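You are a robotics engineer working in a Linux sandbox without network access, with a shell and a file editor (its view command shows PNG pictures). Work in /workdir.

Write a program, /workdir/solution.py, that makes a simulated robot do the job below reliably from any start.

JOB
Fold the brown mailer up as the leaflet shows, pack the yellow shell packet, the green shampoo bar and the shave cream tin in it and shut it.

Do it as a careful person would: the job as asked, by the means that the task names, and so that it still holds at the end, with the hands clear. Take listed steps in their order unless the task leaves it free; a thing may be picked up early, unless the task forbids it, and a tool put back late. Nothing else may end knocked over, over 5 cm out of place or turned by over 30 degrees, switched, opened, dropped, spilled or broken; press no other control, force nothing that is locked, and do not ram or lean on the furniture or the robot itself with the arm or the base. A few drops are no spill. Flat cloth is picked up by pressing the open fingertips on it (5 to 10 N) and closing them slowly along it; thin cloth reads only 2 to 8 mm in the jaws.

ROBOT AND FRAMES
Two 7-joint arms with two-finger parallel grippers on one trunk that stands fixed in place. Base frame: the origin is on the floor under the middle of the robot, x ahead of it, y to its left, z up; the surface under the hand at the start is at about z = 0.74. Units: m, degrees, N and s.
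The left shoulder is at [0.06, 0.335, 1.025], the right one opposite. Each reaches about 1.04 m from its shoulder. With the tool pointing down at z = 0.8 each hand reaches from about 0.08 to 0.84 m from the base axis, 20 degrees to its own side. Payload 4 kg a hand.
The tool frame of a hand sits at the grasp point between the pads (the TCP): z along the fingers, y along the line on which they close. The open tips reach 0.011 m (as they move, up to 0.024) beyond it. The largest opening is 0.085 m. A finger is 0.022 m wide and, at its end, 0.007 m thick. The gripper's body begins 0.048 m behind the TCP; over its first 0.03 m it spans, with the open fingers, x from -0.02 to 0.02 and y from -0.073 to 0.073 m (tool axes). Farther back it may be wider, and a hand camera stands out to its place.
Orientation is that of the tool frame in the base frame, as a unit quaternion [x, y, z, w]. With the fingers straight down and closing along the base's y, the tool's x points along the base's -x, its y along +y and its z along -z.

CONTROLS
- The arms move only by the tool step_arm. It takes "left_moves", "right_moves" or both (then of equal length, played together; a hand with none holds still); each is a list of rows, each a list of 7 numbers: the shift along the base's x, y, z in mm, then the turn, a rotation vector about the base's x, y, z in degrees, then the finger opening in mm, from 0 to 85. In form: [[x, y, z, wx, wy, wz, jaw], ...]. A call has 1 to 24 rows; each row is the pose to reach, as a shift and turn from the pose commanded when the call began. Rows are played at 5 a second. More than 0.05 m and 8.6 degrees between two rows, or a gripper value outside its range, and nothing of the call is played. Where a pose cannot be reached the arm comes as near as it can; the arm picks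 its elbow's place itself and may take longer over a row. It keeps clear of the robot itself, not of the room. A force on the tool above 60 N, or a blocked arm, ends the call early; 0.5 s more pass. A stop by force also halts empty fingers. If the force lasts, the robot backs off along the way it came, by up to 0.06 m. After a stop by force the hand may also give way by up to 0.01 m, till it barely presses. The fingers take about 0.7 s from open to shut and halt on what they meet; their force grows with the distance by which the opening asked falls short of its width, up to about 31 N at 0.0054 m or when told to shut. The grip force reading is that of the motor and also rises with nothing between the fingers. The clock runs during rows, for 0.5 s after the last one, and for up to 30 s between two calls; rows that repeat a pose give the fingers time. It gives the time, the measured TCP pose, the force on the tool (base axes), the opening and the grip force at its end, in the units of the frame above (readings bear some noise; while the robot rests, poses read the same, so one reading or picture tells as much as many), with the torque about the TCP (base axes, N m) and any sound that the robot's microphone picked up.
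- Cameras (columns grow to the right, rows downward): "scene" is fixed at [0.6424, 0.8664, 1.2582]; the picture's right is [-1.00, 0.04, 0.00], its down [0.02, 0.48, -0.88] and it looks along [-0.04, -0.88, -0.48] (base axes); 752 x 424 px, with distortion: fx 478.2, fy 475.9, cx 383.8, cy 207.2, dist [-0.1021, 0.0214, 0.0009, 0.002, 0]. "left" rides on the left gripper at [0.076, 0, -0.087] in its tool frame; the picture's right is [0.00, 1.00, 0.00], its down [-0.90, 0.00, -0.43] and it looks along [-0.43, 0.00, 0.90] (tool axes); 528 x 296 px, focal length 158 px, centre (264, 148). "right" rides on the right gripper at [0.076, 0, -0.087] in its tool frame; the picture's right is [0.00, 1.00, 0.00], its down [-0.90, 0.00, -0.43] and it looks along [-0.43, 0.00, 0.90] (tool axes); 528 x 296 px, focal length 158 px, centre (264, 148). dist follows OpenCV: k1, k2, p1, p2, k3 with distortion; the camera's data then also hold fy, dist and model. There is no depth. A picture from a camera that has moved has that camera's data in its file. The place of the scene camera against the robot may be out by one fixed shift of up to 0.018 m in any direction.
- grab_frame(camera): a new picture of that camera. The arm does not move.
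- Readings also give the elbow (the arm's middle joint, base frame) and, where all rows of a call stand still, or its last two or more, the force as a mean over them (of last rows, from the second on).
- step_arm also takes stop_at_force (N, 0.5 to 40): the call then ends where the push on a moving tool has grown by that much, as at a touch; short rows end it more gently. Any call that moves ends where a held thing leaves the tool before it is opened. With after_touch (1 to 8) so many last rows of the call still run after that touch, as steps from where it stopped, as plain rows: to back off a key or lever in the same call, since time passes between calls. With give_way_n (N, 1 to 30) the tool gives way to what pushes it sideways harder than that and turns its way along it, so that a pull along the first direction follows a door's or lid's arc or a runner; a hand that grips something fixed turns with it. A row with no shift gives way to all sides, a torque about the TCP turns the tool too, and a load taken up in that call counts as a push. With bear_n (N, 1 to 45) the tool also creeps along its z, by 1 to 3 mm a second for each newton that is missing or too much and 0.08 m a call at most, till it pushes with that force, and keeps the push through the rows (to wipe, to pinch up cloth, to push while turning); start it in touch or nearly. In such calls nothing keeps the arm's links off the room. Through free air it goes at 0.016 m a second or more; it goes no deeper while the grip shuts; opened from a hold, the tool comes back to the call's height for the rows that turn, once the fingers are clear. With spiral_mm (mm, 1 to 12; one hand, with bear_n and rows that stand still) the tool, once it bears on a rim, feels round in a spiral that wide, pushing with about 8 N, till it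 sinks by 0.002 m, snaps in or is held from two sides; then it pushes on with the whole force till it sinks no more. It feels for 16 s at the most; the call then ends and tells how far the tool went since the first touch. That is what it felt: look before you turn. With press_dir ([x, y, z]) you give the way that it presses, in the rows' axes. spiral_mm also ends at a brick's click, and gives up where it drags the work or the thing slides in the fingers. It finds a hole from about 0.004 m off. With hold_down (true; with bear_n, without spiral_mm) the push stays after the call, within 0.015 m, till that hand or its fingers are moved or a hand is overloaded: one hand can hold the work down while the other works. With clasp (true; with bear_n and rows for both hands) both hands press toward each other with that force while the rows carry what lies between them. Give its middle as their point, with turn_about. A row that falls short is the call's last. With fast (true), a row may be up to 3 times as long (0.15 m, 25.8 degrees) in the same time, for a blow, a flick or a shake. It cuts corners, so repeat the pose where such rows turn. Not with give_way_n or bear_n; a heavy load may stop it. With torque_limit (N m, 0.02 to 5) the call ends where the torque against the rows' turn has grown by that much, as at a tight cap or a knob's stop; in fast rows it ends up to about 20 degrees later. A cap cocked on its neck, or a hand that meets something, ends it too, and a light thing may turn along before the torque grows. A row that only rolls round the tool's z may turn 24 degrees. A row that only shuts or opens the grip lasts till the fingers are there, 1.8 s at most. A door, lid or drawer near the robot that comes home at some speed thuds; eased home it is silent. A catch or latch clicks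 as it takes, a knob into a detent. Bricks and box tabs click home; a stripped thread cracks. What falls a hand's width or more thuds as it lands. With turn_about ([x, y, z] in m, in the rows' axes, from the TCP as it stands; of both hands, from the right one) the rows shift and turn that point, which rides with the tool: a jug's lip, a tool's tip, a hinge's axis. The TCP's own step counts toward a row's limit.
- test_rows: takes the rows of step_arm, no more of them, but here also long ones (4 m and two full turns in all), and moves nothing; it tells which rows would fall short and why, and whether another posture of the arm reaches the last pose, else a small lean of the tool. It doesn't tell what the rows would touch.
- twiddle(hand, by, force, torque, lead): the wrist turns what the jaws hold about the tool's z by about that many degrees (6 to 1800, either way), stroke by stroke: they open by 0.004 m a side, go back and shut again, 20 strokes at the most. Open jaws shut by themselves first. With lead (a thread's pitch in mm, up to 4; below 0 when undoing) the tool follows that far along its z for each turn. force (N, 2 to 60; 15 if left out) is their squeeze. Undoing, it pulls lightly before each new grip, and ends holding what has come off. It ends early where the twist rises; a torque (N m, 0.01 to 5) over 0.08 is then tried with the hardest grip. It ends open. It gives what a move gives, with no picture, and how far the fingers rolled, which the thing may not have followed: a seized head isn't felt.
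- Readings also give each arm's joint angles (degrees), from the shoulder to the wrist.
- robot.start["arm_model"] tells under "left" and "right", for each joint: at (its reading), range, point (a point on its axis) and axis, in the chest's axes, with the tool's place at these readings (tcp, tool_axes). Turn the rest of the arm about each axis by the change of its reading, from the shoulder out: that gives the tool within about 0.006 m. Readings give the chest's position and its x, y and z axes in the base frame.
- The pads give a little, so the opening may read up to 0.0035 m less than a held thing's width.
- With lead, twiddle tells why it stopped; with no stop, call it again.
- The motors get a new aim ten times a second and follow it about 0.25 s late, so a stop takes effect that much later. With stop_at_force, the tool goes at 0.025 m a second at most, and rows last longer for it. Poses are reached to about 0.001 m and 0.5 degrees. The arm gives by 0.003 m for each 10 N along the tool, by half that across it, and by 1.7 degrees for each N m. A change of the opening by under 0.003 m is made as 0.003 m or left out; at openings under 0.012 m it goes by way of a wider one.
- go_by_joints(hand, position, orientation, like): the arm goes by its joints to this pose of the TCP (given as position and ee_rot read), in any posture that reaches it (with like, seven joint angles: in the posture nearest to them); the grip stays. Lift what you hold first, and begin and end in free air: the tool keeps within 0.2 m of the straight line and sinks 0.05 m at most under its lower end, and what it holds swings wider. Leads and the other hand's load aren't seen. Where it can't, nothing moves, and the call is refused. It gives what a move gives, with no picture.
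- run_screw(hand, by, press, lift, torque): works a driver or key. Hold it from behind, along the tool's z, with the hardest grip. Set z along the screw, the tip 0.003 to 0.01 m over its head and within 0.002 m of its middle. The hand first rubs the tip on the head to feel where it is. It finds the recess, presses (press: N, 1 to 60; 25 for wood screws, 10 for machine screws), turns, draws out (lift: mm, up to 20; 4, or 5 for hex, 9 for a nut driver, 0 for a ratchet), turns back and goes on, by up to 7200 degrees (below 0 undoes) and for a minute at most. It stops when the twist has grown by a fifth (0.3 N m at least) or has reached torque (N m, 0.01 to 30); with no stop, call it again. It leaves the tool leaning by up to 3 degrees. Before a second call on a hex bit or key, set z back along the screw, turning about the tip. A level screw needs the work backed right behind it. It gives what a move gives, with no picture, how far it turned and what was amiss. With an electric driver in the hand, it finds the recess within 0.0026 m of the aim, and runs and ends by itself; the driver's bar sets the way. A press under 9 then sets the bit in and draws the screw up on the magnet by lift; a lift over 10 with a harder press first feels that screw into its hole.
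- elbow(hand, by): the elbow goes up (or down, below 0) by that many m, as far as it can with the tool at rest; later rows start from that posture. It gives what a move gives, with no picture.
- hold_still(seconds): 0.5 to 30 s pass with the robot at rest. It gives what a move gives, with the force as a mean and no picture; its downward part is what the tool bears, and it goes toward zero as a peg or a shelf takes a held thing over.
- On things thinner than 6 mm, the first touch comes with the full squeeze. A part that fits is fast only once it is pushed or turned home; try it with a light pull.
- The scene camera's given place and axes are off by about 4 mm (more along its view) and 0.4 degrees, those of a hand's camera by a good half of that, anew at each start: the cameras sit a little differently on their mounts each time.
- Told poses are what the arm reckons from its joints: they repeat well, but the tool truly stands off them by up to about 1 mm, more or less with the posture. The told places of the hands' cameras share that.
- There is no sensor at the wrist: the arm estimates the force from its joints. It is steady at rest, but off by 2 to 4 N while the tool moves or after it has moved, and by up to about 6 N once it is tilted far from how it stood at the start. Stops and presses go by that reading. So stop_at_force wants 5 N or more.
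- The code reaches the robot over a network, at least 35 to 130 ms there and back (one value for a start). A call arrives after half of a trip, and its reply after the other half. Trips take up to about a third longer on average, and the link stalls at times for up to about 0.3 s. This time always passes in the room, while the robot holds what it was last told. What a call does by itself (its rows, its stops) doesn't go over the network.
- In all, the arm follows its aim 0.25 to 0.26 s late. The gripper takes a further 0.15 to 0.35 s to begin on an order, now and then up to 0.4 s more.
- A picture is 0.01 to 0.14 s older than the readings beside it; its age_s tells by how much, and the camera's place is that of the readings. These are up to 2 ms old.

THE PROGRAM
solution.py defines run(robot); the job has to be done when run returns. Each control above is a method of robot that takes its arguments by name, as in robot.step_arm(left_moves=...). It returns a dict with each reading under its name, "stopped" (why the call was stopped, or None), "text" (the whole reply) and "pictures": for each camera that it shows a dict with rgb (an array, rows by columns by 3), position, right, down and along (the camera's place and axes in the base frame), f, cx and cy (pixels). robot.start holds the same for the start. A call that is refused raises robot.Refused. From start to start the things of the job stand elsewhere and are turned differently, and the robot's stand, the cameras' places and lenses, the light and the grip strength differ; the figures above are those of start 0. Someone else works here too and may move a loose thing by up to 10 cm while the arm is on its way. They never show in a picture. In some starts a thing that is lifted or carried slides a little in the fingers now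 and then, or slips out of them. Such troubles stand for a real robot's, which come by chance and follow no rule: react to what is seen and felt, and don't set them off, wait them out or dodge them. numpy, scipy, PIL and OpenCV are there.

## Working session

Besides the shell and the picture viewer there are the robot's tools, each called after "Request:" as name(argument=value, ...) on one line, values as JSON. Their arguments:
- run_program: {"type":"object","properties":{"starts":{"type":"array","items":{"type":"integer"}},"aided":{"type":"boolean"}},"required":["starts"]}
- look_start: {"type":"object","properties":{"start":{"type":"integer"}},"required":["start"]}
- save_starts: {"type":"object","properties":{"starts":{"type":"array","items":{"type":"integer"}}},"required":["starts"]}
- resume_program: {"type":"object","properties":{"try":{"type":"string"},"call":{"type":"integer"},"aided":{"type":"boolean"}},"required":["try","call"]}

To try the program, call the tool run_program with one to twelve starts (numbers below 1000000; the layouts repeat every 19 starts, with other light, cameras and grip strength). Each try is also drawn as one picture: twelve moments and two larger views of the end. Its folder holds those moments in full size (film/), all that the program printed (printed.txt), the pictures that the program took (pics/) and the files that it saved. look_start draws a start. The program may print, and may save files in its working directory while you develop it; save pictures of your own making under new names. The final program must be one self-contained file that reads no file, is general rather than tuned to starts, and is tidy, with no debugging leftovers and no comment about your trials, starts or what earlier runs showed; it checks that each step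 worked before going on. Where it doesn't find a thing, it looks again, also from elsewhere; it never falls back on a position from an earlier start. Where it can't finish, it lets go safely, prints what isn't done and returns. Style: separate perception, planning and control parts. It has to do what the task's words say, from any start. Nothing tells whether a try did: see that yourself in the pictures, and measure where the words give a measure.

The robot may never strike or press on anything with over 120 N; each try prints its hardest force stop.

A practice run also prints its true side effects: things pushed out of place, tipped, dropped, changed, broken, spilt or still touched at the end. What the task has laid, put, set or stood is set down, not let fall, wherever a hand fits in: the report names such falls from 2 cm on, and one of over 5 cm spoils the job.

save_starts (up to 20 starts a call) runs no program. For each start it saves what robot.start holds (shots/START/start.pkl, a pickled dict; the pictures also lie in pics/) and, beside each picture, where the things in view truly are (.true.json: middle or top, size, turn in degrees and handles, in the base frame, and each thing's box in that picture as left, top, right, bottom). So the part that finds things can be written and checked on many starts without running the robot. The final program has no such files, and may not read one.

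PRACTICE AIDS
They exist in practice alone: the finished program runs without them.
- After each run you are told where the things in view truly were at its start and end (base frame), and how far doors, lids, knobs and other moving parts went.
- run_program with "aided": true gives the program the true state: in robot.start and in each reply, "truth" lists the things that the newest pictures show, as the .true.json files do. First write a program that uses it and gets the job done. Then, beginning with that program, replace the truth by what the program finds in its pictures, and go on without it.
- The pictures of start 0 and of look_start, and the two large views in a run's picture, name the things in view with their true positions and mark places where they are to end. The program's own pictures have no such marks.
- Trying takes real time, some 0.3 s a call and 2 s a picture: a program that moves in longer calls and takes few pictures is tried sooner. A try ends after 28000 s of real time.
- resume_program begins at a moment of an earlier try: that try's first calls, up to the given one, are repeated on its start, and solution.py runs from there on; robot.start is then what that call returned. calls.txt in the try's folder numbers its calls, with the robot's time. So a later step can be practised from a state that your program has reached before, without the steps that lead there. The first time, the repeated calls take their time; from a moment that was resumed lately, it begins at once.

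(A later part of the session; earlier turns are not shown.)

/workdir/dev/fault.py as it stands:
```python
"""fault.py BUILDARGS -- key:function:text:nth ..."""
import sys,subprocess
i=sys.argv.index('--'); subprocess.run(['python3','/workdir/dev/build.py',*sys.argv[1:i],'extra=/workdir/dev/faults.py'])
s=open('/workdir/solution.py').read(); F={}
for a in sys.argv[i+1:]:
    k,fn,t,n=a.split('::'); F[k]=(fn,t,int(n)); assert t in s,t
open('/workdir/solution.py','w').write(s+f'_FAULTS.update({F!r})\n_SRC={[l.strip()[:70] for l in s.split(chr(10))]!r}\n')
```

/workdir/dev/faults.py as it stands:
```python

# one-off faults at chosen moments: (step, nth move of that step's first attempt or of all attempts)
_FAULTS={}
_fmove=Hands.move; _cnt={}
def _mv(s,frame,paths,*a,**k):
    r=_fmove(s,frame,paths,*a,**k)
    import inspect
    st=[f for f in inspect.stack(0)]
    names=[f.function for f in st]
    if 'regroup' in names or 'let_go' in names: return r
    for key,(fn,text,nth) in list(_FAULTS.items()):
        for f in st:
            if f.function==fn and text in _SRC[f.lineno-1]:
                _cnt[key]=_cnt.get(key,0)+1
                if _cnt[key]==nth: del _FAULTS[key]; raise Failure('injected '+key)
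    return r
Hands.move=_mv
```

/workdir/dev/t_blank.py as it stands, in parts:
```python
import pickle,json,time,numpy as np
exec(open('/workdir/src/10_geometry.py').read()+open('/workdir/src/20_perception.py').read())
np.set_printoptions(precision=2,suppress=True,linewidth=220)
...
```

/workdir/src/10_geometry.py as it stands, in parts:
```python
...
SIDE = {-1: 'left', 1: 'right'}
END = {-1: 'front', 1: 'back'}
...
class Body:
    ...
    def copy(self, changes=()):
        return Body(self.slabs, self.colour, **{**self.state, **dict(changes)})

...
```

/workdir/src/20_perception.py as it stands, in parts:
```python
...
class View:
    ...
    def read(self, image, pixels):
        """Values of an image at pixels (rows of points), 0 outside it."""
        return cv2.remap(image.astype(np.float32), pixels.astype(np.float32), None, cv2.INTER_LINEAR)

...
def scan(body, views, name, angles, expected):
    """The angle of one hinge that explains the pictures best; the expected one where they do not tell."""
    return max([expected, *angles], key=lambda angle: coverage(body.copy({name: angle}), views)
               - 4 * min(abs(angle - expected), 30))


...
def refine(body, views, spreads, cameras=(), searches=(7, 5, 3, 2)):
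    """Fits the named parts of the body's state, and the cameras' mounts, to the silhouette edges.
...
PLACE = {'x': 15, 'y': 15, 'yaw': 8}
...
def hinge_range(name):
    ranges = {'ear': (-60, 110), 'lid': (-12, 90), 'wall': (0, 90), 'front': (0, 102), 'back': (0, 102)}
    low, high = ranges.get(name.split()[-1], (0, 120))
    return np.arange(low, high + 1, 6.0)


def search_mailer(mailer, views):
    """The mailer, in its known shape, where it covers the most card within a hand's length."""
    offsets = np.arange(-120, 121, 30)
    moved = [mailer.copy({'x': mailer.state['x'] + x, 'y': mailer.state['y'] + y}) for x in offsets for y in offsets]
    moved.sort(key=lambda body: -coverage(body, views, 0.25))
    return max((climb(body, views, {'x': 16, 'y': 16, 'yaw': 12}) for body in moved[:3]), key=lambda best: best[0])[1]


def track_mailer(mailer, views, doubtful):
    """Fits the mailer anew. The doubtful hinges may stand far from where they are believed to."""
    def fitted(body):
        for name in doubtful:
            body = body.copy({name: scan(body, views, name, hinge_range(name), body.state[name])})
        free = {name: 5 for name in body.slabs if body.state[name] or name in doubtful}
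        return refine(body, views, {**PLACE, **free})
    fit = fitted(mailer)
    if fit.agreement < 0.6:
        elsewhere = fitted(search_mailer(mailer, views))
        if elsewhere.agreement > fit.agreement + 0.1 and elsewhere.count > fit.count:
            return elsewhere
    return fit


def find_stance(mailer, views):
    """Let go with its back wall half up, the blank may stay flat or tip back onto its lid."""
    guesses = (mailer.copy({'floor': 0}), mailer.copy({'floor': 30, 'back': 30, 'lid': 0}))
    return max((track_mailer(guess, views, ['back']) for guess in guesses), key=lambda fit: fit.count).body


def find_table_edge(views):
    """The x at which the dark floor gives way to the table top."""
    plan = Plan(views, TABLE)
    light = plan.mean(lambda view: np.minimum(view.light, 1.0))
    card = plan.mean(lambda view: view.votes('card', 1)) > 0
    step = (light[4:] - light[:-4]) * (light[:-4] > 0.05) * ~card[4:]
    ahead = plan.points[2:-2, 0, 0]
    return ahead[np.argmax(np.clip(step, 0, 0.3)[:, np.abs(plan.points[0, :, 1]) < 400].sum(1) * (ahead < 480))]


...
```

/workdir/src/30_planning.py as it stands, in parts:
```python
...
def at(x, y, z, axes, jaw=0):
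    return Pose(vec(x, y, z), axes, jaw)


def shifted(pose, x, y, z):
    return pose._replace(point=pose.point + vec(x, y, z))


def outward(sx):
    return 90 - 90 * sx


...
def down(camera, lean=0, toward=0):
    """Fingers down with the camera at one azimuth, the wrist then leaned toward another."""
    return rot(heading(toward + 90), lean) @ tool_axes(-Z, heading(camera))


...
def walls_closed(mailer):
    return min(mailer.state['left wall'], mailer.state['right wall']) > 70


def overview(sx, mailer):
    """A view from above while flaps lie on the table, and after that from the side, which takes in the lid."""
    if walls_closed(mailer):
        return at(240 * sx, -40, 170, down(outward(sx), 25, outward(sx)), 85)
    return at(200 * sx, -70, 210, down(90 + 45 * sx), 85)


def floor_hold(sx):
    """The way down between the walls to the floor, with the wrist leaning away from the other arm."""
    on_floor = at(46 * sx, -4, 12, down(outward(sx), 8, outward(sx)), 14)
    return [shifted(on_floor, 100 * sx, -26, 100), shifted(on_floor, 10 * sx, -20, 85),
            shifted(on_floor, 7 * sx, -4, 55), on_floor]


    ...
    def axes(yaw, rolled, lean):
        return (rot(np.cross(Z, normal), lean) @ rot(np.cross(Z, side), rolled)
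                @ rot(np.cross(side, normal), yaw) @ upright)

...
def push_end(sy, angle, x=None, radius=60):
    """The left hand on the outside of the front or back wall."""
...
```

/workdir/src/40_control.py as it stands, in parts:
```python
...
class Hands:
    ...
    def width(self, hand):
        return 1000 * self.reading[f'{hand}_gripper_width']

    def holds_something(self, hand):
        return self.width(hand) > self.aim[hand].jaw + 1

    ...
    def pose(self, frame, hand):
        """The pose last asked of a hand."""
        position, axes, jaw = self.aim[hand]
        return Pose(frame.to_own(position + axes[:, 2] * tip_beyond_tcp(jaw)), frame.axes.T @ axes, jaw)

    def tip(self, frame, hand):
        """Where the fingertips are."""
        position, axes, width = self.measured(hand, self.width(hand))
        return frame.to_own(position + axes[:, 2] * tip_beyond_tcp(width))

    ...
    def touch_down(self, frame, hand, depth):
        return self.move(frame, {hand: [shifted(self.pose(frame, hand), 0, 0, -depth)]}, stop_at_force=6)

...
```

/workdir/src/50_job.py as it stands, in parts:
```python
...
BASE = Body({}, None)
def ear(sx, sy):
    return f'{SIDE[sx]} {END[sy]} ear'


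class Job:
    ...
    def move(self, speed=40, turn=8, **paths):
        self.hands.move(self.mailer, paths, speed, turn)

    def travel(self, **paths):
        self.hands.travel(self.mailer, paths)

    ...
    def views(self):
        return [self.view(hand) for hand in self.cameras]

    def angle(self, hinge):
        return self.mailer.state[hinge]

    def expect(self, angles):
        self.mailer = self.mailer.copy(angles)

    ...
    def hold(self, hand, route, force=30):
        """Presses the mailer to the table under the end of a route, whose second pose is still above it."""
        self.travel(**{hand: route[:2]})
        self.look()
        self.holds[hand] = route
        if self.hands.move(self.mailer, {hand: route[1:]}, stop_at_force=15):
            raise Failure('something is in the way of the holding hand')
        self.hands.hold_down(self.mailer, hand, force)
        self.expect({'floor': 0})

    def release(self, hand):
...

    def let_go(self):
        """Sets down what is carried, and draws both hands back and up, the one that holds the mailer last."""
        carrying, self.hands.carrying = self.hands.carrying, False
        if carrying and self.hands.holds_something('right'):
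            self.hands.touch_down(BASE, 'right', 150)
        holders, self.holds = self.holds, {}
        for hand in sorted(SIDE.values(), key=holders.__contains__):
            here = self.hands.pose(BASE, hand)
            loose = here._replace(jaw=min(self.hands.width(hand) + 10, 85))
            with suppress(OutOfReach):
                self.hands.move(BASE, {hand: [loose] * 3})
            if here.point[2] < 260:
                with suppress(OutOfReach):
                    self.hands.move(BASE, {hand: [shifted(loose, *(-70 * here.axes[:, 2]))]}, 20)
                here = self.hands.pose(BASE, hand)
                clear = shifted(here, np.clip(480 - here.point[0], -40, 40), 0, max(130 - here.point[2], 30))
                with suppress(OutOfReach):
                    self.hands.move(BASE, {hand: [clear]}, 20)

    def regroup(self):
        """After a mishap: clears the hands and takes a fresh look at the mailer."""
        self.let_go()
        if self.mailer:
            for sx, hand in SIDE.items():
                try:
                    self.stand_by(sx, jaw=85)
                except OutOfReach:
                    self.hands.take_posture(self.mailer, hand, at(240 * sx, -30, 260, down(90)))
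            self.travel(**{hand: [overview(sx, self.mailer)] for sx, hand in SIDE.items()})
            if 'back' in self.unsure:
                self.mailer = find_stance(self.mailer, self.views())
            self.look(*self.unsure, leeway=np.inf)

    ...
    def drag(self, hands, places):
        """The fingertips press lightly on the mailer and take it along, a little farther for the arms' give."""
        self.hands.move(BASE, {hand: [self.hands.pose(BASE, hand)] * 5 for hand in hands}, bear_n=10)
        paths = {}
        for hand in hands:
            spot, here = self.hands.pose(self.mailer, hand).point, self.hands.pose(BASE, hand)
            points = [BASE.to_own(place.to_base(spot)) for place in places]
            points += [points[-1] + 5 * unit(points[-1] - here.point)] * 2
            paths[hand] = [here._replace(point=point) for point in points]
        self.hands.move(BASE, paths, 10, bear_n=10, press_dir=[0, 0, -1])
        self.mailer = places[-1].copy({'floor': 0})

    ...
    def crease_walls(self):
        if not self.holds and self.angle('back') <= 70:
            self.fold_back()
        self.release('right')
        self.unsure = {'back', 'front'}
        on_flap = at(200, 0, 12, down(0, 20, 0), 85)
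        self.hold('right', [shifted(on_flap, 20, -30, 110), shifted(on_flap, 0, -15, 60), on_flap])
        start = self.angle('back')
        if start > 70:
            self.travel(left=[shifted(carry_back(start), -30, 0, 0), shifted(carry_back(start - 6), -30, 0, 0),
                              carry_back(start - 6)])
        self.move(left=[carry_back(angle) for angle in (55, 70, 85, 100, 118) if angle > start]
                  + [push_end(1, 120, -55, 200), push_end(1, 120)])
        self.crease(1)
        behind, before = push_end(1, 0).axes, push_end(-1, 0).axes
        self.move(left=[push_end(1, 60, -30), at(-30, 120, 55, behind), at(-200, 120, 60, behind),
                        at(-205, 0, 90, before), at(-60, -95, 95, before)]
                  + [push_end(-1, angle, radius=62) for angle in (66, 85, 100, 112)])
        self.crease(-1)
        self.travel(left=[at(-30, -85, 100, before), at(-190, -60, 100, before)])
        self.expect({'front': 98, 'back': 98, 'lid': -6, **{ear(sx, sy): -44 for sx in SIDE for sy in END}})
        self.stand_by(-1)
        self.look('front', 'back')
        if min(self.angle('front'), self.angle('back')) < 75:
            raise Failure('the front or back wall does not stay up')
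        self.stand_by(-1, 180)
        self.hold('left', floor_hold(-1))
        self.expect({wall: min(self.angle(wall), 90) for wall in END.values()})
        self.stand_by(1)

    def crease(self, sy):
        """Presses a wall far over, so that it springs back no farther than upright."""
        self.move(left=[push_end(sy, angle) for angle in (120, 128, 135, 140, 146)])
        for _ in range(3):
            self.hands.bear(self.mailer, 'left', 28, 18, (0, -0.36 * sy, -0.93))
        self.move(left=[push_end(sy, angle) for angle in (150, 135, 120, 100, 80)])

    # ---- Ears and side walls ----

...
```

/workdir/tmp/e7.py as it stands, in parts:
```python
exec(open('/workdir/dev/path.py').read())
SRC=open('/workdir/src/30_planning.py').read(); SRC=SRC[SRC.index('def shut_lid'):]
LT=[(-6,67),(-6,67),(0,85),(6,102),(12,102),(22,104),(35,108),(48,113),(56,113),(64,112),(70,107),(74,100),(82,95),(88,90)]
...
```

```bash
cd /workdir; grep -n "overview\|walls_closed" src/*.py | cut -c1-140; python3 - <<'E'
p='/workdir/src/30_planning.py'; s=open(p).read()
old=s[s.index('def overview('):s.index('def floor_hold(')]
new='''def overview(sx, aslant):
    """A view from above, best for flaps that lie on the table, or aslant, which takes in the back wall and lid."""
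    if aslant:
        return at(240 * sx, -40, 170, down(outward(sx), 25, outward(sx)), 85)
    return at(200 * sx, -70, 210, down(90 + 45 * sx), 85)


'''
s=s.replace(old,new); open(p,'w').write(s)
p='/workdir/src/50_job.py'; s=open(p).read()
s=s.replace('''            self.travel(**{hand: [overview(sx, self.mailer)] for sx, hand in SIDE.items()})
''','''            aslant = walls_closed(self.mailer) or 'back' in self.unsure
            self.travel(**{hand: [overview(sx, aslant)] for sx, hand in SIDE.items()})
''')
s=s.replace('''        start = self.angle('back')
        if start > 70:''','''        start = min(self.angle('back'), 85)
        if start > 70:''')
s=s.replace('''        self.expect({'front': 98, 'back': 98, 'lid': -6, **{ear(sx, sy): -44 for sx in SIDE for sy in END}})
''','')
s=s.replace('''        self.move(left=[push_end(sy, angle) for angle in (150, 135, 120, 100, 80)])
''','''        self.move(left=[push_end(sy, angle) for angle in (150, 135, 120, 100, 80)])
        self.expect({END[sy]: 98, 'lid': -6, ear(-1, sy): -44, ear(1, sy): -44})
''')
open(p,'w').write(s)
E
python3 dev/fault.py -- "back::fold_back::(75, 60, 42)::1" "carry::crease_walls::(55, 70, 85, 100::1" "crease::crease_walls::self.crease(-1)::1"
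```

```text
src/30_planning.py:101:def walls_closed(mailer):
src/30_planning.py:105:def overview(sx, mailer):
src/30_planning.py:107:    if walls_closed(mailer):
src/30_planning.py:141:    elif walls_closed(mailer):
src/50_job.py:161:            self.travel(**{hand: [overview(sx, self.mailer)] for sx, hand in SIDE.items()})
```

Request:
run_program(starts=[1075,1018], aided=true)

```text
start 1075: the program ran to its end; ended at 243 s after 152 calls; force stops 0; side effects: none; picture: runs/065_start1075/film.png
truly, at the start (base frame, m): brown mailer middle [0.428, 0.174, 0.741], turned -109.0 degrees; yellow shell packet middle [0.557, -0.282, 0.756], turned -144.0 degrees; brown mailer inside top [0.432, 0.173, 0.743], turned -109.0 degrees; green shampoo bar middle [0.509, -0.218, 0.756], turned -144.0 degrees; shave cream tin middle [0.462, -0.154, 0.756], turned -144.0 degrees; brown mailer back wall middle [0.517, 0.143, 0.741], turned to -0.0 degrees (shut 90.0, open 0.0); brown goods board middle [0.509, -0.218, 0.744], turned -144.0 degrees; brown mailer lid middle [0.605, 0.113, 0.741], turned to -0.0 degrees (shut 90.0, open 0.0); brown mailer left back ear middle [0.556, 0.259, 0.741], turned to 0.0 degrees (shut 90.0, open 0.0); brown mailer right back ear middle [0.476, 0.029, 0.741], turned to 0.0 degrees (shut 90.0, open 0.0); brown mailer left lid wing middle [0.642, 0.22, 0.741], turned to 0.0 degrees (shut 90.0, open 0.0); brown mailer right lid wing middle [0.568, 0.006, 0.741], turned to 0.0 degrees (shut 90.0, open 0.0); brown mailer left outer wall middle [0.472, 0.301, 0.741], turned to -0.0 degrees (shut 90.0, open 0.0); brown mailer right outer wall middle [0.384, 0.048, 0.741], turned to -0.0 degrees (shut 90.0, open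 0.0); brown mailer tuck flap middle [0.689, 0.084, 0.741], turned to -0.0 degrees (shut 90.0, open 0.0); brown mailer left wall top middle [0.485, 0.338, 0.741], turned to 0.0 degrees (shut 90.0, open 0.0)
truly, at the end (base frame, m): brown mailer middle [0.543, 0.221, 0.773], turned -94.0 degrees; yellow shell packet middle [0.557, -0.282, 0.756], turned -144.0 degrees; brown mailer inside top [0.547, 0.22, 0.773], turned -94.0 degrees; green shampoo bar middle [0.509, -0.218, 0.756], turned -144.0 degrees; shave cream tin middle [0.462, -0.154, 0.756], turned -144.0 degrees; brown mailer front wall middle [0.51, 0.223, 0.836], turned to 85.6 degrees (shut 90.0, open 0.0); brown mailer right front ear middle [0.495, 0.103, 0.838], turned to -13.5 degrees (shut 90.0, open 0.0); brown mailer left front ear middle [0.512, 0.344, 0.838], turned to -13.5 degrees (shut 90.0, open 0.0); brown mailer right outer wall middle [0.534, 0.087, 0.773], turned to 0.0 degrees (shut 90.0, open 0.0); brown mailer left lid wing middle [0.729, 0.321, 0.742], turned to -0.0 degrees (shut 90.0, open 0.0); brown mailer left outer wall middle [0.553, 0.354, 0.773], turned to 0.0 degrees (shut 90.0, open 0.0); brown mailer left back ear middle [0.636, 0.336, 0.742], turned to 0.0 degrees (shut 90.0, open 0.0); brown mailer back wall middle [0.629, 0.215, 0.742], turned to 31.7 degrees (shut 90.0, open 0.0); brown mailer lid middle [0.721, 0.208, 0.742], turned to 0.4 degrees (shut 90.0, open 0.0); brown mailer right wall top middle [0.531, 0.048, 0.773], turned to -0.0 degrees (shut 90.0, open 0.0); brown mailer left wall top middle [0.555, 0.393, 0.773], turned to -0.1 degrees (shut 90.0, open 0.0)
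truly, parts that move: brown mailer back wall turns from 90 (shut) to 0 (open) degrees: -0 at the start, -0 to 81.4 on the way, 31.7 at the end; brown mailer lid turns from 90 (shut) to 0 (open) degrees: -0 at the start, -0 to 11.2 on the way, 0.4 at the end; brown mailer left back ear turns from 90 (shut) to 0 (open) degrees: 0 at the start, 0 to 0 on the way, 0 at the end; brown mailer right back ear turns from 90 (shut) to 0 (open) degrees: 0 at the start, 0 to 0.1 on the way, 0.1 at the end; brown mailer left lid wing turns from 90 (shut) to 0 (open) degrees: 0 at the start, 0 to 0 on the way, -0 at the end; brown mailer right lid wing turns from 90 (shut) to 0 (open) degrees: 0 at the start, 0 to 0 on the way, 0 at the end; brown mailer left outer wall turns from 90 (shut) to 0 (open) degrees: -0 at the start, -0 to 0.1 on the way, 0 at the end; brown mailer right outer wall turns from 90 (shut) to 0 (open) degrees: -0 at the start, -0 to 0.6 on the way, 0 at the end
Trying to fold the back wall up: injected back.
Trying to fold the back wall up: the mailer cannot be made out.
Trying to fold the back wall up: a pose is out of reach.
Trying to fold the back wall up: the mailer cannot be made out.
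Not done: fold the back wall up; crease both walls; fold the right ears in; fold the left ears in; set the front and back wall upright; roll the right wall over; roll the left wall over; pack the yellow shell packet; pack the green shampoo bar; pack the shave cream tin; fold the tuck flap in; fold the left wing in; fold the right wing in; shut the lid.

start 1018: the program ran to its end; ended at 276 s after 169 calls; force stops 0; side effects: none; picture: runs/065_start1018/film.png
truly, at the start (base frame, m): brown mailer middle [0.428, 0.175, 0.741], turned -109.0 degrees; yellow shell packet middle [0.557, -0.282, 0.756], turned -144.0 degrees; brown mailer inside top [0.431, 0.173, 0.743], turned -109.0 degrees; green shampoo bar middle [0.51, -0.218, 0.756], turned -144.0 degrees; shave cream tin middle [0.462, -0.154, 0.756], turned -144.0 degrees; brown goods board middle [0.51, -0.218, 0.744], turned -144.0 degrees; brown mailer back wall middle [0.517, 0.144, 0.741], turned to -0.0 degrees (shut 90.0, open 0.0); brown mailer left back ear middle [0.556, 0.259, 0.741], turned to 0.0 degrees (shut 90.0, open 0.0); brown mailer lid middle [0.605, 0.113, 0.741], turned to -0.0 degrees (shut 90.0, open 0.0); brown mailer left outer wall middle [0.472, 0.301, 0.741], turned to -0.0 degrees (shut 90.0, open 0.0); brown mailer left lid wing middle [0.642, 0.22, 0.741], turned to 0.0 degrees (shut 90.0, open 0.0); brown mailer left wall top middle [0.484, 0.338, 0.741], turned to 0.0 degrees (shut 90.0, open 0.0); brown mailer right back ear middle [0.476, 0.029, 0.741], turned to 0.0 degrees (shut 90.0, open 0.0); brown mailer right lid wing middle [0.568, 0.006, 0.741], turned to 0.0 degrees (shut 90.0, open 0.0); brown mailer front wall middle [0.339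, 0.206, 0.741], turned to 0.0 degrees (shut 90.0, open 0.0); brown mailer right inner wall middle [0.358, -0.025, 0.741], turned to 0.0 degrees (shut 90.0, open 0.0)
truly, at the end (base frame, m): brown mailer middle [0.312, 0.179, 0.741], turned -47.0 degrees; yellow shell packet middle [0.557, -0.282, 0.756], turned -144.0 degrees; brown mailer inside top [0.315, 0.181, 0.743], turned -47.0 degrees; green shampoo bar middle [0.51, -0.218, 0.756], turned -144.0 degrees; shave cream tin middle [0.462, -0.154, 0.756], turned -144.0 degrees; brown mailer left lid wing middle [0.307, 0.33, 0.861], turned to -1.1 degrees (shut 90.0, open 0.0); brown mailer tuck flap middle [0.392, 0.255, 0.949], turned to 1.5 degrees (shut 90.0, open 0.0); brown mailer right lid wing middle [0.463, 0.165, 0.861], turned to 0.1 degrees (shut 90.0, open 0.0); brown mailer lid middle [0.385, 0.248, 0.861], turned to 21.5 degrees (shut 90.0, open 0.0); brown mailer left back ear middle [0.283, 0.319, 0.771], turned to -0.0 degrees (shut 90.0, open 0.0); brown mailer left front ear middle [0.179, 0.219, 0.775], turned to -13.5 degrees (shut 90.0, open 0.0); brown mailer left wall top middle [0.193, 0.304, 0.742], turned to -0.4 degrees (shut 90.0, open 0.0); brown mailer left inner wall middle [0.167, 0.332, 0.742], turned to -0.5 degrees (shut 90.0, open 0.0); brown mailer left outer wall middle [0.22, 0.276, 0.742], turned to 0.5 degrees (shut 90.0, open 0.0); brown mailer back wall middle [0.367, 0.231, 0.773], turned to 61.3 degrees (shut 90.0, open 0.0); brown mailer front wall middle [0.267, 0.135, 0.777], turned to 84.1 degrees (shut 90.0, open 0.0)
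truly, parts that move: brown mailer back wall turns from 90 (shut) to 0 (open) degrees: -0 at the start, -0 to 119.7 on the way, 61.3 at the end; brown mailer left back ear turns from 90 (shut) to 0 (open) degrees: 0 at the start, 0 to 0.1 on the way, -0 at the end; brown mailer lid turns from 90 (shut) to 0 (open) degrees: -0 at the start, -0.6 to 21.5 on the way, 21.5 at the end; brown mailer left outer wall turns from 90 (shut) to 0 (open) degrees: -0 at the start, -0 to 0.5 on the way, 0.5 at the end; brown mailer left lid wing turns from 90 (shut) to 0 (open) degrees: 0 at the start, -8.7 to 0 on the way, -1.1 at the end; brown mailer left wall top turns from 90 (shut) to 0 (open) degrees: 0 at the start, -0.5 to 0 on the way, -0.4 at the end; brown mailer right back ear turns from 90 (shut) to 0 (open) degrees: 0 at the start, 0 to 0.1 on the way, 0.1 at the end; brown mailer right lid wing turns from 90 (shut) to 0 (open) degrees: 0 at the start, 0 to 0.1 on the way, 0.1 at the end
Trying to fold the back wall up: injected back.
Trying to crease both walls: injected carry.
Trying to crease both walls: the mailer has moved.
Trying to crease both walls: it found no way there; nothing moved.
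Trying to crease both walls: it found no way there; nothing moved.
Not done: crease both walls; fold the right ears in; fold the left ears in; set the front and back wall upright; roll the right wall over; roll the left wall over; pack the yellow shell packet; pack the green shampoo bar; pack the shave cream tin; fold the tuck flap in; fold the left wing in; fold the right wing in; shut the lid.
```

```bash
cd /workdir; awk '/^FAIL injected back/{f=1} f' runs/065_start1075/log.txt | head -32 | cut -c1-130; echo ....; awk '/^FAIL injected carry/{f=1} f' runs/065_start1018/log.txt | head -24 | cut -c1-130
```

```text
FAIL injected back
#80 125s l:[-63 226 118] F[-1 2 4] w10 [-1.4 1.4 0.4] 
#81 126s l:[-129 226 141] F[0 1 4] w10 j4=11 j6=110 [-1.4 1.4 0.3] B32
#82 128s l:[-125 187 171] F[-1 1 3] w10 [-1.4 1.4 0.3] 
#83 129s r:[-1 0 5] F[7 -2 34] w86 [-1.4 1.4 0.3] 
#84 ! stopped in row 4 (right hand): the held thing left the tool;
#85 131s r:[-1 -24 62] F[2 0 0] w85 [3.3 -9.6 1.4] 
#86 133s r:[-3 16 130] F[1 0 0] w85 [3.4 -9.6 1.4] LID0
#87 136s l:[-241 -30 129] F[1 0 1] w85 [3.4 -9.6 1.4] 
#88 140s l:[-240 -29 130] F[-1 -1 1] w85 [3.4 -9.6 1.4] 
#89 142s r:[240 -30 130] F[0 0 -1] w85 [3.3 -9.6 1.4] 
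#90 143s r:[240 -30 130] F[0 1 -1] w85 [3.3 -9.6 1.4] 
#91 147s l:[-240 -41 170] F[-1 1 2] w85 r:[240 -39 171] F[0 1 -2] w85 [3.3 -9.6 1.4] 
 L15 ag0.78 n435 err [-2.3 1.1 0.] B31/31.6
 L16 ag0.78 n444 err [-2.2 0.9 0.1] B36/31.6
 L17 ag0.85 n478 err [-1.5 0.8 0.1] B33/31.6
== 3 fold the back wall up (call 95, 198s real)
#97 154s l:[-110 230 90] F[0 0 1] w16 r:[60 -111 110] F[1 1 0] w85 [-1.3 11.7 -0.] 
#98 156s r:[0 -32 90] F[1 0 0] w85 [-3.1 14.8 -0.7] 
 L18 ag0.13 n52 err [-5.2 8.5 -0.]
FAIL the mailer cannot be made out
#101 158s l:[-110 230 90] F[0 0 2] w26 [-3.1 14.8 -0.7] 
#102 159s l:[-109 230 160] F[0 -1 1] w26 [-3.2 14.9 -0.7] 
#103 160s l:[-108 191 190] F[0 0 1] w26 [-3.2 14.9 -0.7] 
#104 161s r:[0 -32 90] F[1 0 0] w85 [-3.2 14.9 -0.7] 
#105 163s r:[0 -56 156] F[1 0 -1] w85 [-3.2 14.9 -0.7] 
#106 164s r:[-2 -16 185] F[1 -1 0] w85 [-3.2 14.9 -0.7] 
#107 166s l:[-240 -30 131] F[0 0 1] w85 [-3.2 14.9 -0.7] 
#108 170s l:[-240 -30 130] F[-1 1 1] w85 [-3.2 14.9 -0.7] 
#109 172s r:[240 -31 130] F[2 1 0] w85 [-3.2 14.9 -0.7] 
#110 173s r:[240 -29 129] F[2 0 0] w85 [-3.2 14.9 -0.7] 
#111 177s l:[-239 -40 170] F[0 0 2] w85 r:[241 -40 170] F[-1 2 0] w85 [-3.2 14.9 -0.7] 
....
FAIL injected carry
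#128 211s l:[0 36 58] F[1 1 -2] w10 [-0.3 -1.5 0.4] B120
#129 213s l:[-25 65 116] F[0 1 -2] w10 [-0.3 -1.5 0.4] B93
#130 214s l:[-23 42 146] F[0 2 -2] w10 [-0.3 -1.5 0.4] B100
#131 elbow right
#132 217s r:[200 0 6] F[-2 1 30] w86 [-0.2 -1.4 0.1] 
#133 218s r:[229 -3 54] F[-2 2 -1] w85 [4.6 -30.3 8.] B88
#134 220s r:[226 37 122] F[0 -1 -3] w85 [3.1 -39.2 11.5] B85
#135 222s l:[-241 -31 129] F[2 -1 -1] w85 [14.3 -111.8 44.3] B59
#136 225s l:[-239 -30 129] F[-1 -1 0] w85 [15.2 -111.6 44.] 
#137 227s r:[245 -33 121] F[-2 0 0] w85 [15.2 -111.6 44.] 
#138 230s r:[241 -30 130] F[-2 0 -2] w85 [15.2 -111.6 44.] 
#139 234s l:[-240 -40 170] F[-1 0 -2] w85 r:[240 -40 170] F[1 0 -2] w85 [15.2 -111.6 44.] 
 L23 ag0.83 n398 err [-0.3 -1.3 0.7] B56/58.8
 L24 ag0.85 n413 err [-1. -0.5 0.9] B62/58.8
 L25 ag0.87 n415 err [-0.7 -0.9 0.8] F94/84.9 B61/58.8
== 4 crease both walls (call 143, 303s real)
#144 239s l:[-50 95 120] F[-1 0 -1] w0 r:[204 0 119] F[-3 2 0] w0 [13.3 -41.6 -1.3] B81
 L26 ag0.77 n171 err [0.8 -0.7 0.1] F94/84.9
FAIL the mailer has moved
#147 241s l:[-66 134 120] F[-1 1 -1] w10 [0.8 -0.7 0.1] 
#148 242s l:[-66 135 191] F[1 0 -2] w10 [1.2 -2.2 0.] B79
#149 244s l:[-41 165 220] F[0 -1 -1] w10 [1.2 -2.2 0.] B68
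#150 245s r:[191 46 119] F[-3 2 0] w10 [1.2 -2.2 0.] 
```

```bash
cd /workdir; export OMP_NUM_THREADS=1; python3 - <<'E'
p='/workdir/src/20_perception.py'; s=open(p).read()
old=s[s.index('def track_mailer('):s.index('def find_table_edge(')]
new='''def untipped(mailer):
    """The mailer with its floor down on the table."""
    return mailer.copy({'floor': 0, 'back': max(mailer.state['back'], mailer.state['floor'])})


def other_stances(mailer):
    """With its back wall half up, a blank that is not held may lie flat or tip back onto its lid."""
    if mailer.state['floor']:
        return [untipped(mailer)]
    return [mailer.copy({'floor': 30, 'back': 30, 'lid': 0})] if 15 < mailer.state['back'] < 70 else []


def track_mailer(mailer, views, doubtful):
    """Fits the mailer anew. The doubtful hinges may stand far from where they are believed to."""
    def fitted(body):
        for name in doubtful:
            body = body.copy({name: scan(body, views, name, hinge_range(name), body.state[name])})
        free = {name: 5 for name in body.slabs if body.state[name] or name in doubtful}
        return refine(body, views, {**PLACE, **free})
    fit = fitted(mailer)
    if fit.agreement < 0.6:
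        for other in map(fitted, [search_mailer(mailer, views), *other_stances(fit.body)]):
            if other.agreement > fit.agreement + 0.1 and other.count > fit.count:
                fit = other
    return fit


'''
s=s.replace(old,new); open(p,'w').write(s)
p='/workdir/src/50_job.py'; s=open(p).read()
s=s.replace('''            if 'back' in self.unsure:
                self.mailer = find_stance(self.mailer, self.views())
''','')
s=s.replace("        self.expect({'floor': 0})\n","        self.mailer = untipped(self.mailer)\n")
s=s.replace("places[-1].copy({'floor': 0})","untipped(places[-1])")
old=s[s.index("    def let_go(self):"):s.index("    def regroup(self):")]
new='''    def draw_back(self, hand):
        """Loosens a hand's grip and draws it back along its fingers, then up."""
        here = self.hands.pose(BASE, hand)
        loose = here._replace(jaw=min(self.hands.width(hand) + 10, 85))
        with suppress(OutOfReach):
            self.hands.move(BASE, {hand: [loose] * 3})
        if here.point[2] < 260:
            with suppress(OutOfReach):
                self.hands.move(BASE, {hand: [shifted(loose, *(-70 * here.axes[:, 2]))]}, 20)
            here = self.hands.pose(BASE, hand)
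            clear = shifted(here, np.clip(480 - here.point[0], -40, 40), 0, max(130 - here.point[2], 30))
            with suppress(OutOfReach):
                self.hands.move(BASE, {hand: [clear]}, 20)

    def let_go(self):
        """Sets down what is carried and clears both hands; one that holds the mailer goes last, the way it came."""
        carrying, self.hands.carrying = self.hands.carrying, False
        if carrying and self.hands.holds_something('right'):
            self.hands.touch_down(BASE, 'right', 150)
        holds, self.holds = self.holds, {}
        for hand in SIDE.values():
            if hand not in holds:
                self.draw_back(hand)
        for hand, route in holds.items():
            height = min(self.hands.tip(self.mailer, hand)[2] + 10, route[0].point[2])
            self.travel(**{hand: [pose for pose in route[::-1] if pose.point[2] >= height]})

'''
s=s.replace(old,new); open(p,'w').write(s)
E
sed -n '/^def floor_hold/,/^def ear_/p' src/30_planning.py | head -24; sed -n '/    def move/,/    def wait/p' src/40_control.py | head -75
python3 dev/fault.py -- "back::fold_back::(75, 60, 42)::1" "crease::crease_walls::self.crease(-1)::1"  "ears::fold_ears::{hand: stroke}::2" "roll::close_side::roll_over(sx)::4"  "shut::shut::self.play('right', strokes)::1"
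```

```text
def floor_hold(sx):
    """The way down between the walls to the floor, with the wrist leaning away from the other arm."""
    on_floor = at(46 * sx, -4, 12, down(outward(sx), 8, outward(sx)), 14)
    return [shifted(on_floor, 100 * sx, -26, 100), shifted(on_floor, 10 * sx, -20, 85),
            shifted(on_floor, 7 * sx, -4, 55), on_floor]


def rim_hold(sx):
    on_rim = at(102 * sx, -18, 82, down(outward(sx), 25, outward(sx)), 60)
    return [shifted(on_rim, 100 * sx, -2, 45), shifted(on_rim, 15 * sx, 0, 22), on_rim]


def clearance(mailer, board):
    """The least distance between the board and those parts of the mailer that are near the table."""
    points = mailer.edge_points()
    beyond = np.abs(board.to_own(points[points[:, 2] < TABLE + 60])[:, :2]) - BOARD.outline.max(0)
    return (np.linalg.norm(np.maximum(beyond, 0), axis=1) + np.minimum(beyond.max(1), 0)).min()


def work_place(mailer, board, table_edge):
    """Square to the robot, where both hands reach the flaps still to be folded and have room beside the board.

    While the lid lies flat, the blank stays near the table's edge, clear of what stands behind it.
    """
    def move(self, frame, paths, speed=40, turn=8, **options):
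        """Takes the hands through their lists of poses in step. Tells whether a touch ended it."""
        rows, last = {hand: [] for hand in paths}, dict(self.aim)
        for index in range(max(map(len, paths.values()))):
            goals = {hand: self.tool(frame, poses[min(index, len(poses) - 1)]) for hand, poses in paths.items()}
            count = max(between(last[hand], goal, speed, turn) for hand, goal in goals.items())
            for hand, goal in goals.items():
                rows[hand] += blend(last[hand], goal, count)
            last = goals
        return self.play(rows, options)

    def travel(self, frame, paths, speed=40):
        """A move that ends at rest in free air, where the aim is brought in line with the readings."""
        length = max(map(len, paths.values())) + 2
        self.move(frame, {hand: poses + poses[-1:] * (length - len(poses)) for hand, poses in paths.items()}, speed)
        for hand in paths:
            self.aim[hand] = self.measured(hand, self.aim[hand].jaw)

    def play(self, rows, options):
        """Sends rows in calls of the length allowed, and goes on where a flap's slip stopped one."""
        stalls = 0
        while any(rows.values()):
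            count = min(self.ROWS, *map(len, rows.values()))
            if not options:
                count = self.mind_elbows(rows, count)
            moves = {f'{hand}_moves': [self.row(hand, tool) for tool in tools[:count]] for hand, tools in rows.items()}
            self.call('step_arm', **moves, **options)
            stop, short = self.reading['stopped'], 'out of reach' in self.reading['text']
            slipped = bool(stop) and 'left the tool' in stop
            if stop:
                row = re.search(r'row (\d+)', self.reading['text'])
                count = int(np.clip(int(row.group(1)) - 2 * slipped, 0, count)) if row else 0
            for hand, tools in rows.items():
                wanted = self.aim[hand] = tools[count - 1] if count else self.aim[hand]
                if stop or short or 'bear_n' in options:
                    position, axes, jaw = self.measured(hand, wanted.jaw)
                    give = (axes.T @ self.force(hand)) * (0.15, 0.15, 0.3) * ('bear_n' in options)
                    self.aim[hand] = Tool(position - axes @ give, axes, jaw)
                if short and not stop and between(self.aim[hand], wanted, 25, 8) > 1:
                    raise OutOfReach('a pose is out of reach')
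            if self.carrying and 'right' in rows and not self.holds_something('right'):
                raise Failure('what was carried has left the fingers')
            if stop and not slipped and 'stop_at_force' in options:
                return True
            stalls += bool(stop)
            if stop and (not slipped or stalls > 6):
                raise Failure(f'the arm was stopped ({stop})')
            rows = {hand: tools[count:] for hand, tools in rows.items()}
            if any(rows.values()):
                gap = max(between(self.aim[hand], tools[0], 45, 8.3) for hand, tools in rows.items())
                rows = {hand: blend(self.aim[hand], tools[0], gap) + tools[1:] for hand, tools in rows.items()}
        return False

    def row(self, hand, tool):
        aim = self.aim[hand]
        return np.r_[tool.position - aim.position, turn_between(aim.axes, tool.axes), np.clip(tool.jaw, 0, 85)].tolist()

    def mind_elbows(self, rows, count):
        """How many rows can be played before an elbow has to go up; one that has to now is raised."""
        for hand in rows:
            safe = self.arms[hand].when_to_raise(self.joints(hand), rows[hand][:count])
            if safe == 0:
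                self.call('elbow', hand=hand, by=0.4)
                safe = self.arms[hand].when_to_raise(self.joints(hand), rows[hand][:count]) or count
            count = safe
        return count

    def wrist_flipped(self, hand):
        return self.joints(hand)[5] < 0

    def take_posture(self, frame, hand, pose):
        tool = self.tool(frame, pose._replace(jaw=self.aim[hand].jaw))
        self.call('go_by_joints', hand=hand, position=(tool.position / 1000).tolist(),
                  orientation=Rotation.from_matrix(tool.axes).as_quat().tolist(), like=ARM_POSTURE)
        self.aim[hand] = tool
```

Request:
run_program(starts=[1075,1018], aided=true)

```text
start 1075: the program ran to its end; ended at 1148 s after 641 calls; force stops 0; side effects: none; picture: runs/066_start1075/film.png
truly, at the start (base frame, m): brown mailer middle [0.428, 0.174, 0.741], turned -109.0 degrees; yellow shell packet middle [0.557, -0.282, 0.756], turned -144.0 degrees; brown mailer inside top [0.432, 0.173, 0.743], turned -109.0 degrees; green shampoo bar middle [0.509, -0.218, 0.756], turned -144.0 degrees; shave cream tin middle [0.462, -0.154, 0.756], turned -144.0 degrees; brown mailer back wall middle [0.517, 0.143, 0.741], turned to -0.0 degrees (shut 90.0, open 0.0); brown goods board middle [0.509, -0.218, 0.744], turned -144.0 degrees; brown mailer lid middle [0.605, 0.113, 0.741], turned to -0.0 degrees (shut 90.0, open 0.0); brown mailer left back ear middle [0.556, 0.259, 0.741], turned to 0.0 degrees (shut 90.0, open 0.0); brown mailer right back ear middle [0.476, 0.029, 0.741], turned to 0.0 degrees (shut 90.0, open 0.0); brown mailer left lid wing middle [0.642, 0.22, 0.741], turned to 0.0 degrees (shut 90.0, open 0.0); brown mailer right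 lid wing middle [0.568, 0.006, 0.741], turned to 0.0 degrees (shut 90.0, open 0.0); brown mailer left outer wall middle [0.472, 0.301, 0.741], turned to -0.0 degrees (shut 90.0, open 0.0); brown mailer right outer wall middle [0.384, 0.048, 0.741], turned to -0.0 degrees (shut 90.0, open 0.0); brown mailer tuck flap middle [0.689, 0.084, 0.741], turned to -0.0 degrees (shut 90.0, open 0.0); brown mailer left wall top middle [0.485, 0.338, 0.741], turned to 0.0 degrees (shut 90.0, open 0.0)
truly, at the end (base frame, m): brown mailer middle [0.466, 0.224, 0.741], turned -95.0 degrees; brown mailer right wall top middle [0.458, 0.13, 0.812], turned to 92.4 degrees (shut 90.0, open 0.0); brown mailer right outer wall middle [0.457, 0.126, 0.777], turned to 89.6 degrees (shut 90.0, open 0.0); brown mailer right lid wing middle [0.46, 0.14, 0.784], turned to 95.1 degrees (shut 90.0, open 0.0); brown mailer right inner wall middle [0.458, 0.133, 0.777], turned to 87.1 degrees (shut 90.0, open 0.0); brown mailer left wall top middle [0.474, 0.319, 0.812], turned to 93.7 degrees (shut 90.0, open 0.0); brown mailer left outer wall middle [0.474, 0.323, 0.777], turned to 89.6 degrees (shut 90.0, open 0.0); brown mailer left lid wing middle [0.474, 0.308, 0.784], turned to 97.4 degrees (shut 90.0, open 0.0); brown mailer lid middle [0.466, 0.224, 0.81], turned to 91.2 degrees (shut 90.0, open 0.0); brown mailer front wall middle [0.407, 0.23, 0.777], turned to 89.3 degrees (shut 90.0, open 0.0); brown mailer tuck flap middle [0.41, 0.229, 0.776], turned to 88.4 degrees (shut 90.0, open 0.0); brown mailer back wall middle [0.524, 0.219, 0.777], turned to 91.1 degrees (shut 90.0, open 0.0); brown goods board middle [0.509, -0.218, 0.744], turned -144.0 degrees; teal t-shirt middle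 [0.661, 0.743, 0.772], its own corners (two of the hem, then the upper outer ends) [[0.665, 0.664, 0.741], [0.657, 0.736, 0.741], [0.759, 0.792, 0.741], [0.584, 0.688, 0.741]], the middle of its top edge [0.684, 0.827, 0.745], 20% lying open
truly, parts that move: brown mailer back wall turns from 90 (shut) to 0 (open) degrees: -0 at the start, -0 to 162.2 on the way, 91.1 at the end; brown mailer lid turns from 90 (shut) to 0 (open) degrees: -0 at the start, -14.6 to 91.3 on the way, 91.2 at the end; brown mailer left back ear turns from 90 (shut) to 0 (open) degrees: 0 at the start, -77.7 to 146.7 on the way, 89.5 at the end; brown mailer right back ear turns from 90 (shut) to 0 (open) degrees: 0 at the start, -77.7 to 147 on the way, 89.5 at the end; brown mailer left lid wing turns from 90 (shut) to 0 (open) degrees: 0 at the start, -10.9 to 167.1 on the way, 97.4 at the end; brown mailer right lid wing turns from 90 (shut) to 0 (open) degrees: 0 at the start, -0.5 to 167.9 on the way, 95.1 at the end; brown mailer left outer wall turns from 90 (shut) to 0 (open) degrees: -0 at the start, -0 to 90.3 on the way, 89.6 at the end; brown mailer right outer wall turns from 90 (shut) to 0 (open) degrees: -0 at the start, -0.1 to 90.4 on the way, 89.6 at the end
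Trying to fold the back wall up: injected back.
Trying to crease both walls: injected crease.
Trying to crease both walls: a pose is out of reach.
Trying to fold the right ears in: injected ears.
Trying to roll the left wall over: injected roll.
Trying to pack the shave cream tin: what was carried has left the fingers.
Trying to shut the lid: injected shut.
The mailer is folded, packed and shut.

start 1018: the program ran to its end; ended at 237 s after 147 calls; force stops 0; side effects: none; picture: runs/066_start1018/film.png
truly, at the start (base frame, m): brown mailer middle [0.428, 0.175, 0.741], turned -109.0 degrees; yellow shell packet middle [0.557, -0.282, 0.756], turned -144.0 degrees; brown mailer inside top [0.431, 0.173, 0.743], turned -109.0 degrees; green shampoo bar middle [0.51, -0.218, 0.756], turned -144.0 degrees; shave cream tin middle [0.462, -0.154, 0.756], turned -144.0 degrees; brown goods board middle [0.51, -0.218, 0.744], turned -144.0 degrees; brown mailer back wall middle [0.517, 0.144, 0.741], turned to -0.0 degrees (shut 90.0, open 0.0); brown mailer left back ear middle [0.556, 0.259, 0.741], turned to 0.0 degrees (shut 90.0, open 0.0); brown mailer lid middle [0.605, 0.113, 0.741], turned to -0.0 degrees (shut 90.0, open 0.0); brown mailer left outer wall middle [0.472, 0.301, 0.741], turned to -0.0 degrees (shut 90.0, open 0.0); brown mailer left lid wing middle [0.642, 0.22, 0.741], turned to 0.0 degrees (shut 90.0, open 0.0); brown mailer left wall top middle [0.484, 0.338, 0.741], turned to 0.0 degrees (shut 90.0, open 0.0); brown mailer right back ear middle [0.476, 0.029, 0.741], turned to 0.0 degrees (shut 90.0, open 0.0); brown mailer right lid wing middle [0.568, 0.006, 0.741], turned to 0.0 degrees (shut 90.0, open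 0.0); brown mailer front wall middle [0.339, 0.206, 0.741], turned to 0.0 degrees (shut 90.0, open 0.0); brown mailer right inner wall middle [0.358, -0.025, 0.741], turned to 0.0 degrees (shut 90.0, open 0.0)
truly, at the end (base frame, m): brown mailer middle [0.486, 0.233, 0.771], turned -95.0 degrees; yellow shell packet middle [0.557, -0.282, 0.756], turned -144.0 degrees; brown mailer inside top [0.49, 0.233, 0.77], turned -95.0 degrees; green shampoo bar middle [0.51, -0.218, 0.756], turned -144.0 degrees; shave cream tin middle [0.462, -0.154, 0.756], turned -144.0 degrees; brown mailer front wall middle [0.45, 0.236, 0.831], turned to 86.9 degrees (shut 90.0, open 0.0); brown mailer right front ear middle [0.435, 0.116, 0.833], turned to -11.6 degrees (shut 90.0, open 0.0); brown mailer left front ear middle [0.454, 0.357, 0.833], turned to -13.5 degrees (shut 90.0, open 0.0); brown mailer right outer wall middle [0.475, 0.099, 0.771], turned to 0.0 degrees (shut 90.0, open 0.0); brown mailer left lid wing middle [0.674, 0.332, 0.742], turned to -0.0 degrees (shut 90.0, open 0.0); brown mailer left outer wall middle [0.497, 0.367, 0.771], turned to 0.0 degrees (shut 90.0, open 0.0); brown mailer left back ear middle [0.581, 0.347, 0.742], turned to 0.0 degrees (shut 90.0, open 0.0); brown mailer back wall middle [0.573, 0.226, 0.742], turned to 29.3 degrees (shut 90.0, open 0.0); brown mailer right wall top middle [0.472, 0.061, 0.771], turned to 0.1 degrees (shut 90.0, open 0.0); brown mailer lid middle [0.665, 0.218, 0.742], turned to -0.1 degrees (shut 90.0, open 0.0); brown mailer left wall top middle [0.5, 0.405, 0.771], turned to 0.1 degrees (shut 90.0, open 0.0)
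truly, parts that move: brown mailer back wall turns from 90 (shut) to 0 (open) degrees: -0 at the start, -0 to 81.2 on the way, 29.3 at the end; brown mailer left back ear turns from 90 (shut) to 0 (open) degrees: 0 at the start, 0 to 0.1 on the way, 0 at the end; brown mailer lid turns from 90 (shut) to 0 (open) degrees: -0 at the start, -0.1 to 10.7 on the way, -0.1 at the end; brown mailer left outer wall turns from 90 (shut) to 0 (open) degrees: -0 at the start, -0 to 0.1 on the way, 0 at the end; brown mailer left lid wing turns from 90 (shut) to 0 (open) degrees: 0 at the start, 0 to 0 on the way, -0 at the end; brown mailer left wall top turns from 90 (shut) to 0 (open) degrees: 0 at the start, -0.1 to 0.1 on the way, 0.1 at the end; brown mailer right back ear turns from 90 (shut) to 0 (open) degrees: 0 at the start, 0 to 0.1 on the way, 0.1 at the end; brown mailer right lid wing turns from 90 (shut) to 0 (open) degrees: 0 at the start, 0 to 0 on the way, 0 at the end
Trying to fold the back wall up: injected back.
Trying to fold the back wall up: the mailer cannot be made out.
Trying to fold the back wall up: the mailer has moved.
Trying to fold the back wall up: the mailer has moved.
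Not done: fold the back wall up; crease both walls; fold the right ears in; fold the left ears in; set the front and back wall upright; roll the right wall over; roll the left wall over; pack the yellow shell packet; pack the green shampoo bar; pack the shave cream tin; fold the tuck flap in; fold the left wing in; fold the right wing in; shut the lid.
```

```bash
cd /workdir; awk '/^FAIL injected back/{f=1} f' runs/066_start1018/log.txt | grep -v "^#.*\[-\?2[34][0-9] -[23]" | head -22 | cut -c1-120; grep -B3 "FAIL a pose" runs/066_start1075/log.txt | cut -c1-170; grep -o " ag[0-9.]*" runs/066_start1075/log.txt | sort | head -5 | tr '\n' ' '
```

```text
FAIL injected back
#78 124s l:[-62 226 117] F[-2 0 -2] w10 [-1. -0.3 0.] 
#79 126s l:[-128 226 141] F[0 -1 -3] w10 [-0.9 -0.3 0.1] B33
#80 127s l:[-126 186 171] F[0 -1 -2] w10 [-0.9 -0.3 0.1] 
#81 ! stopped in row 3 (right hand): the held thing left the tool;
#82 130s r:[20 -40 109] F[-1 1 0] w85 [4.2 -10.4 1.1] 
#87 144s l:[-240 -40 169] F[0 0 -2] w85 r:[240 -41 169] F[-1 1 -1] w85 [4.1 -10.2 1.1] 
 L15 ag0.82 n448 err [-0.4 -0.4 0.2] B32/32.0
== 3 fold the back wall up (call 89, 153s real)
#91 150s l:[-110 230 90] F[0 0 0] w16 r:[60 -110 110] F[-1 0 -1] w85 [-0.2 10.7 0.2] 
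#92 152s r:[0 -32 90] F[-2 0 -1] w85 [-3. 16.1 -1.] 
 L16 ag0.92 n362 err [-0.6 8.8 0.4]
#95 157s r:[1 1 11] F[0 0 -1] w85 [-2.1 71.9 0.3] B31
#96 159s r:[0 1 4] F[-1 -1 0] w85 [-2.1 71.9 0.3] 
#97 160s r:[0 1 3] F[8 -5 25] w86 [-2.1 71.9 0.3] 
#98 161s r:[0 1 3] F[3 -1 34] w86 [-2.1 71.9 0.3] 
#99 163s l:[-101 270 55] F[0 -1 0] w20 [-2.2 82.5 -0.2] 
 L17 ag0.07 n12 err [10.3 84.7 -0.6]
FAIL the mailer cannot be made out
#102 166s l:[-101 270 55] F[0 0 -1] w30 [-2.2 82.5 -0.2] 
#103 168s l:[-101 271 125] F[0 -1 -1] w30 [-2.2 82.5 -0.2] 
#104 169s l:[-99 230 155] F[-2 0 0] w30 [-2.3 82.6 -0.2] 
#148 252s r:[200 0 6] F[1 0 30] w86 j6=14 [-0. 0.8 -0.1] 
#149 ! left hand out of reach, approached as far as the arm can: row 19 (row 19: joint 6, 7 at its end (1 is at the shoulder); short by 0.007 m and 6.0 degrees)
#149 257s l:[-120 59 192] F[0 0 4] w15 j6=117 j7=-175 [0. 0.8 -0.1] 
FAIL a pose is out of reach
 ag0.60  ag0.61  ag0.64  ag0.64  ag0.66 
```

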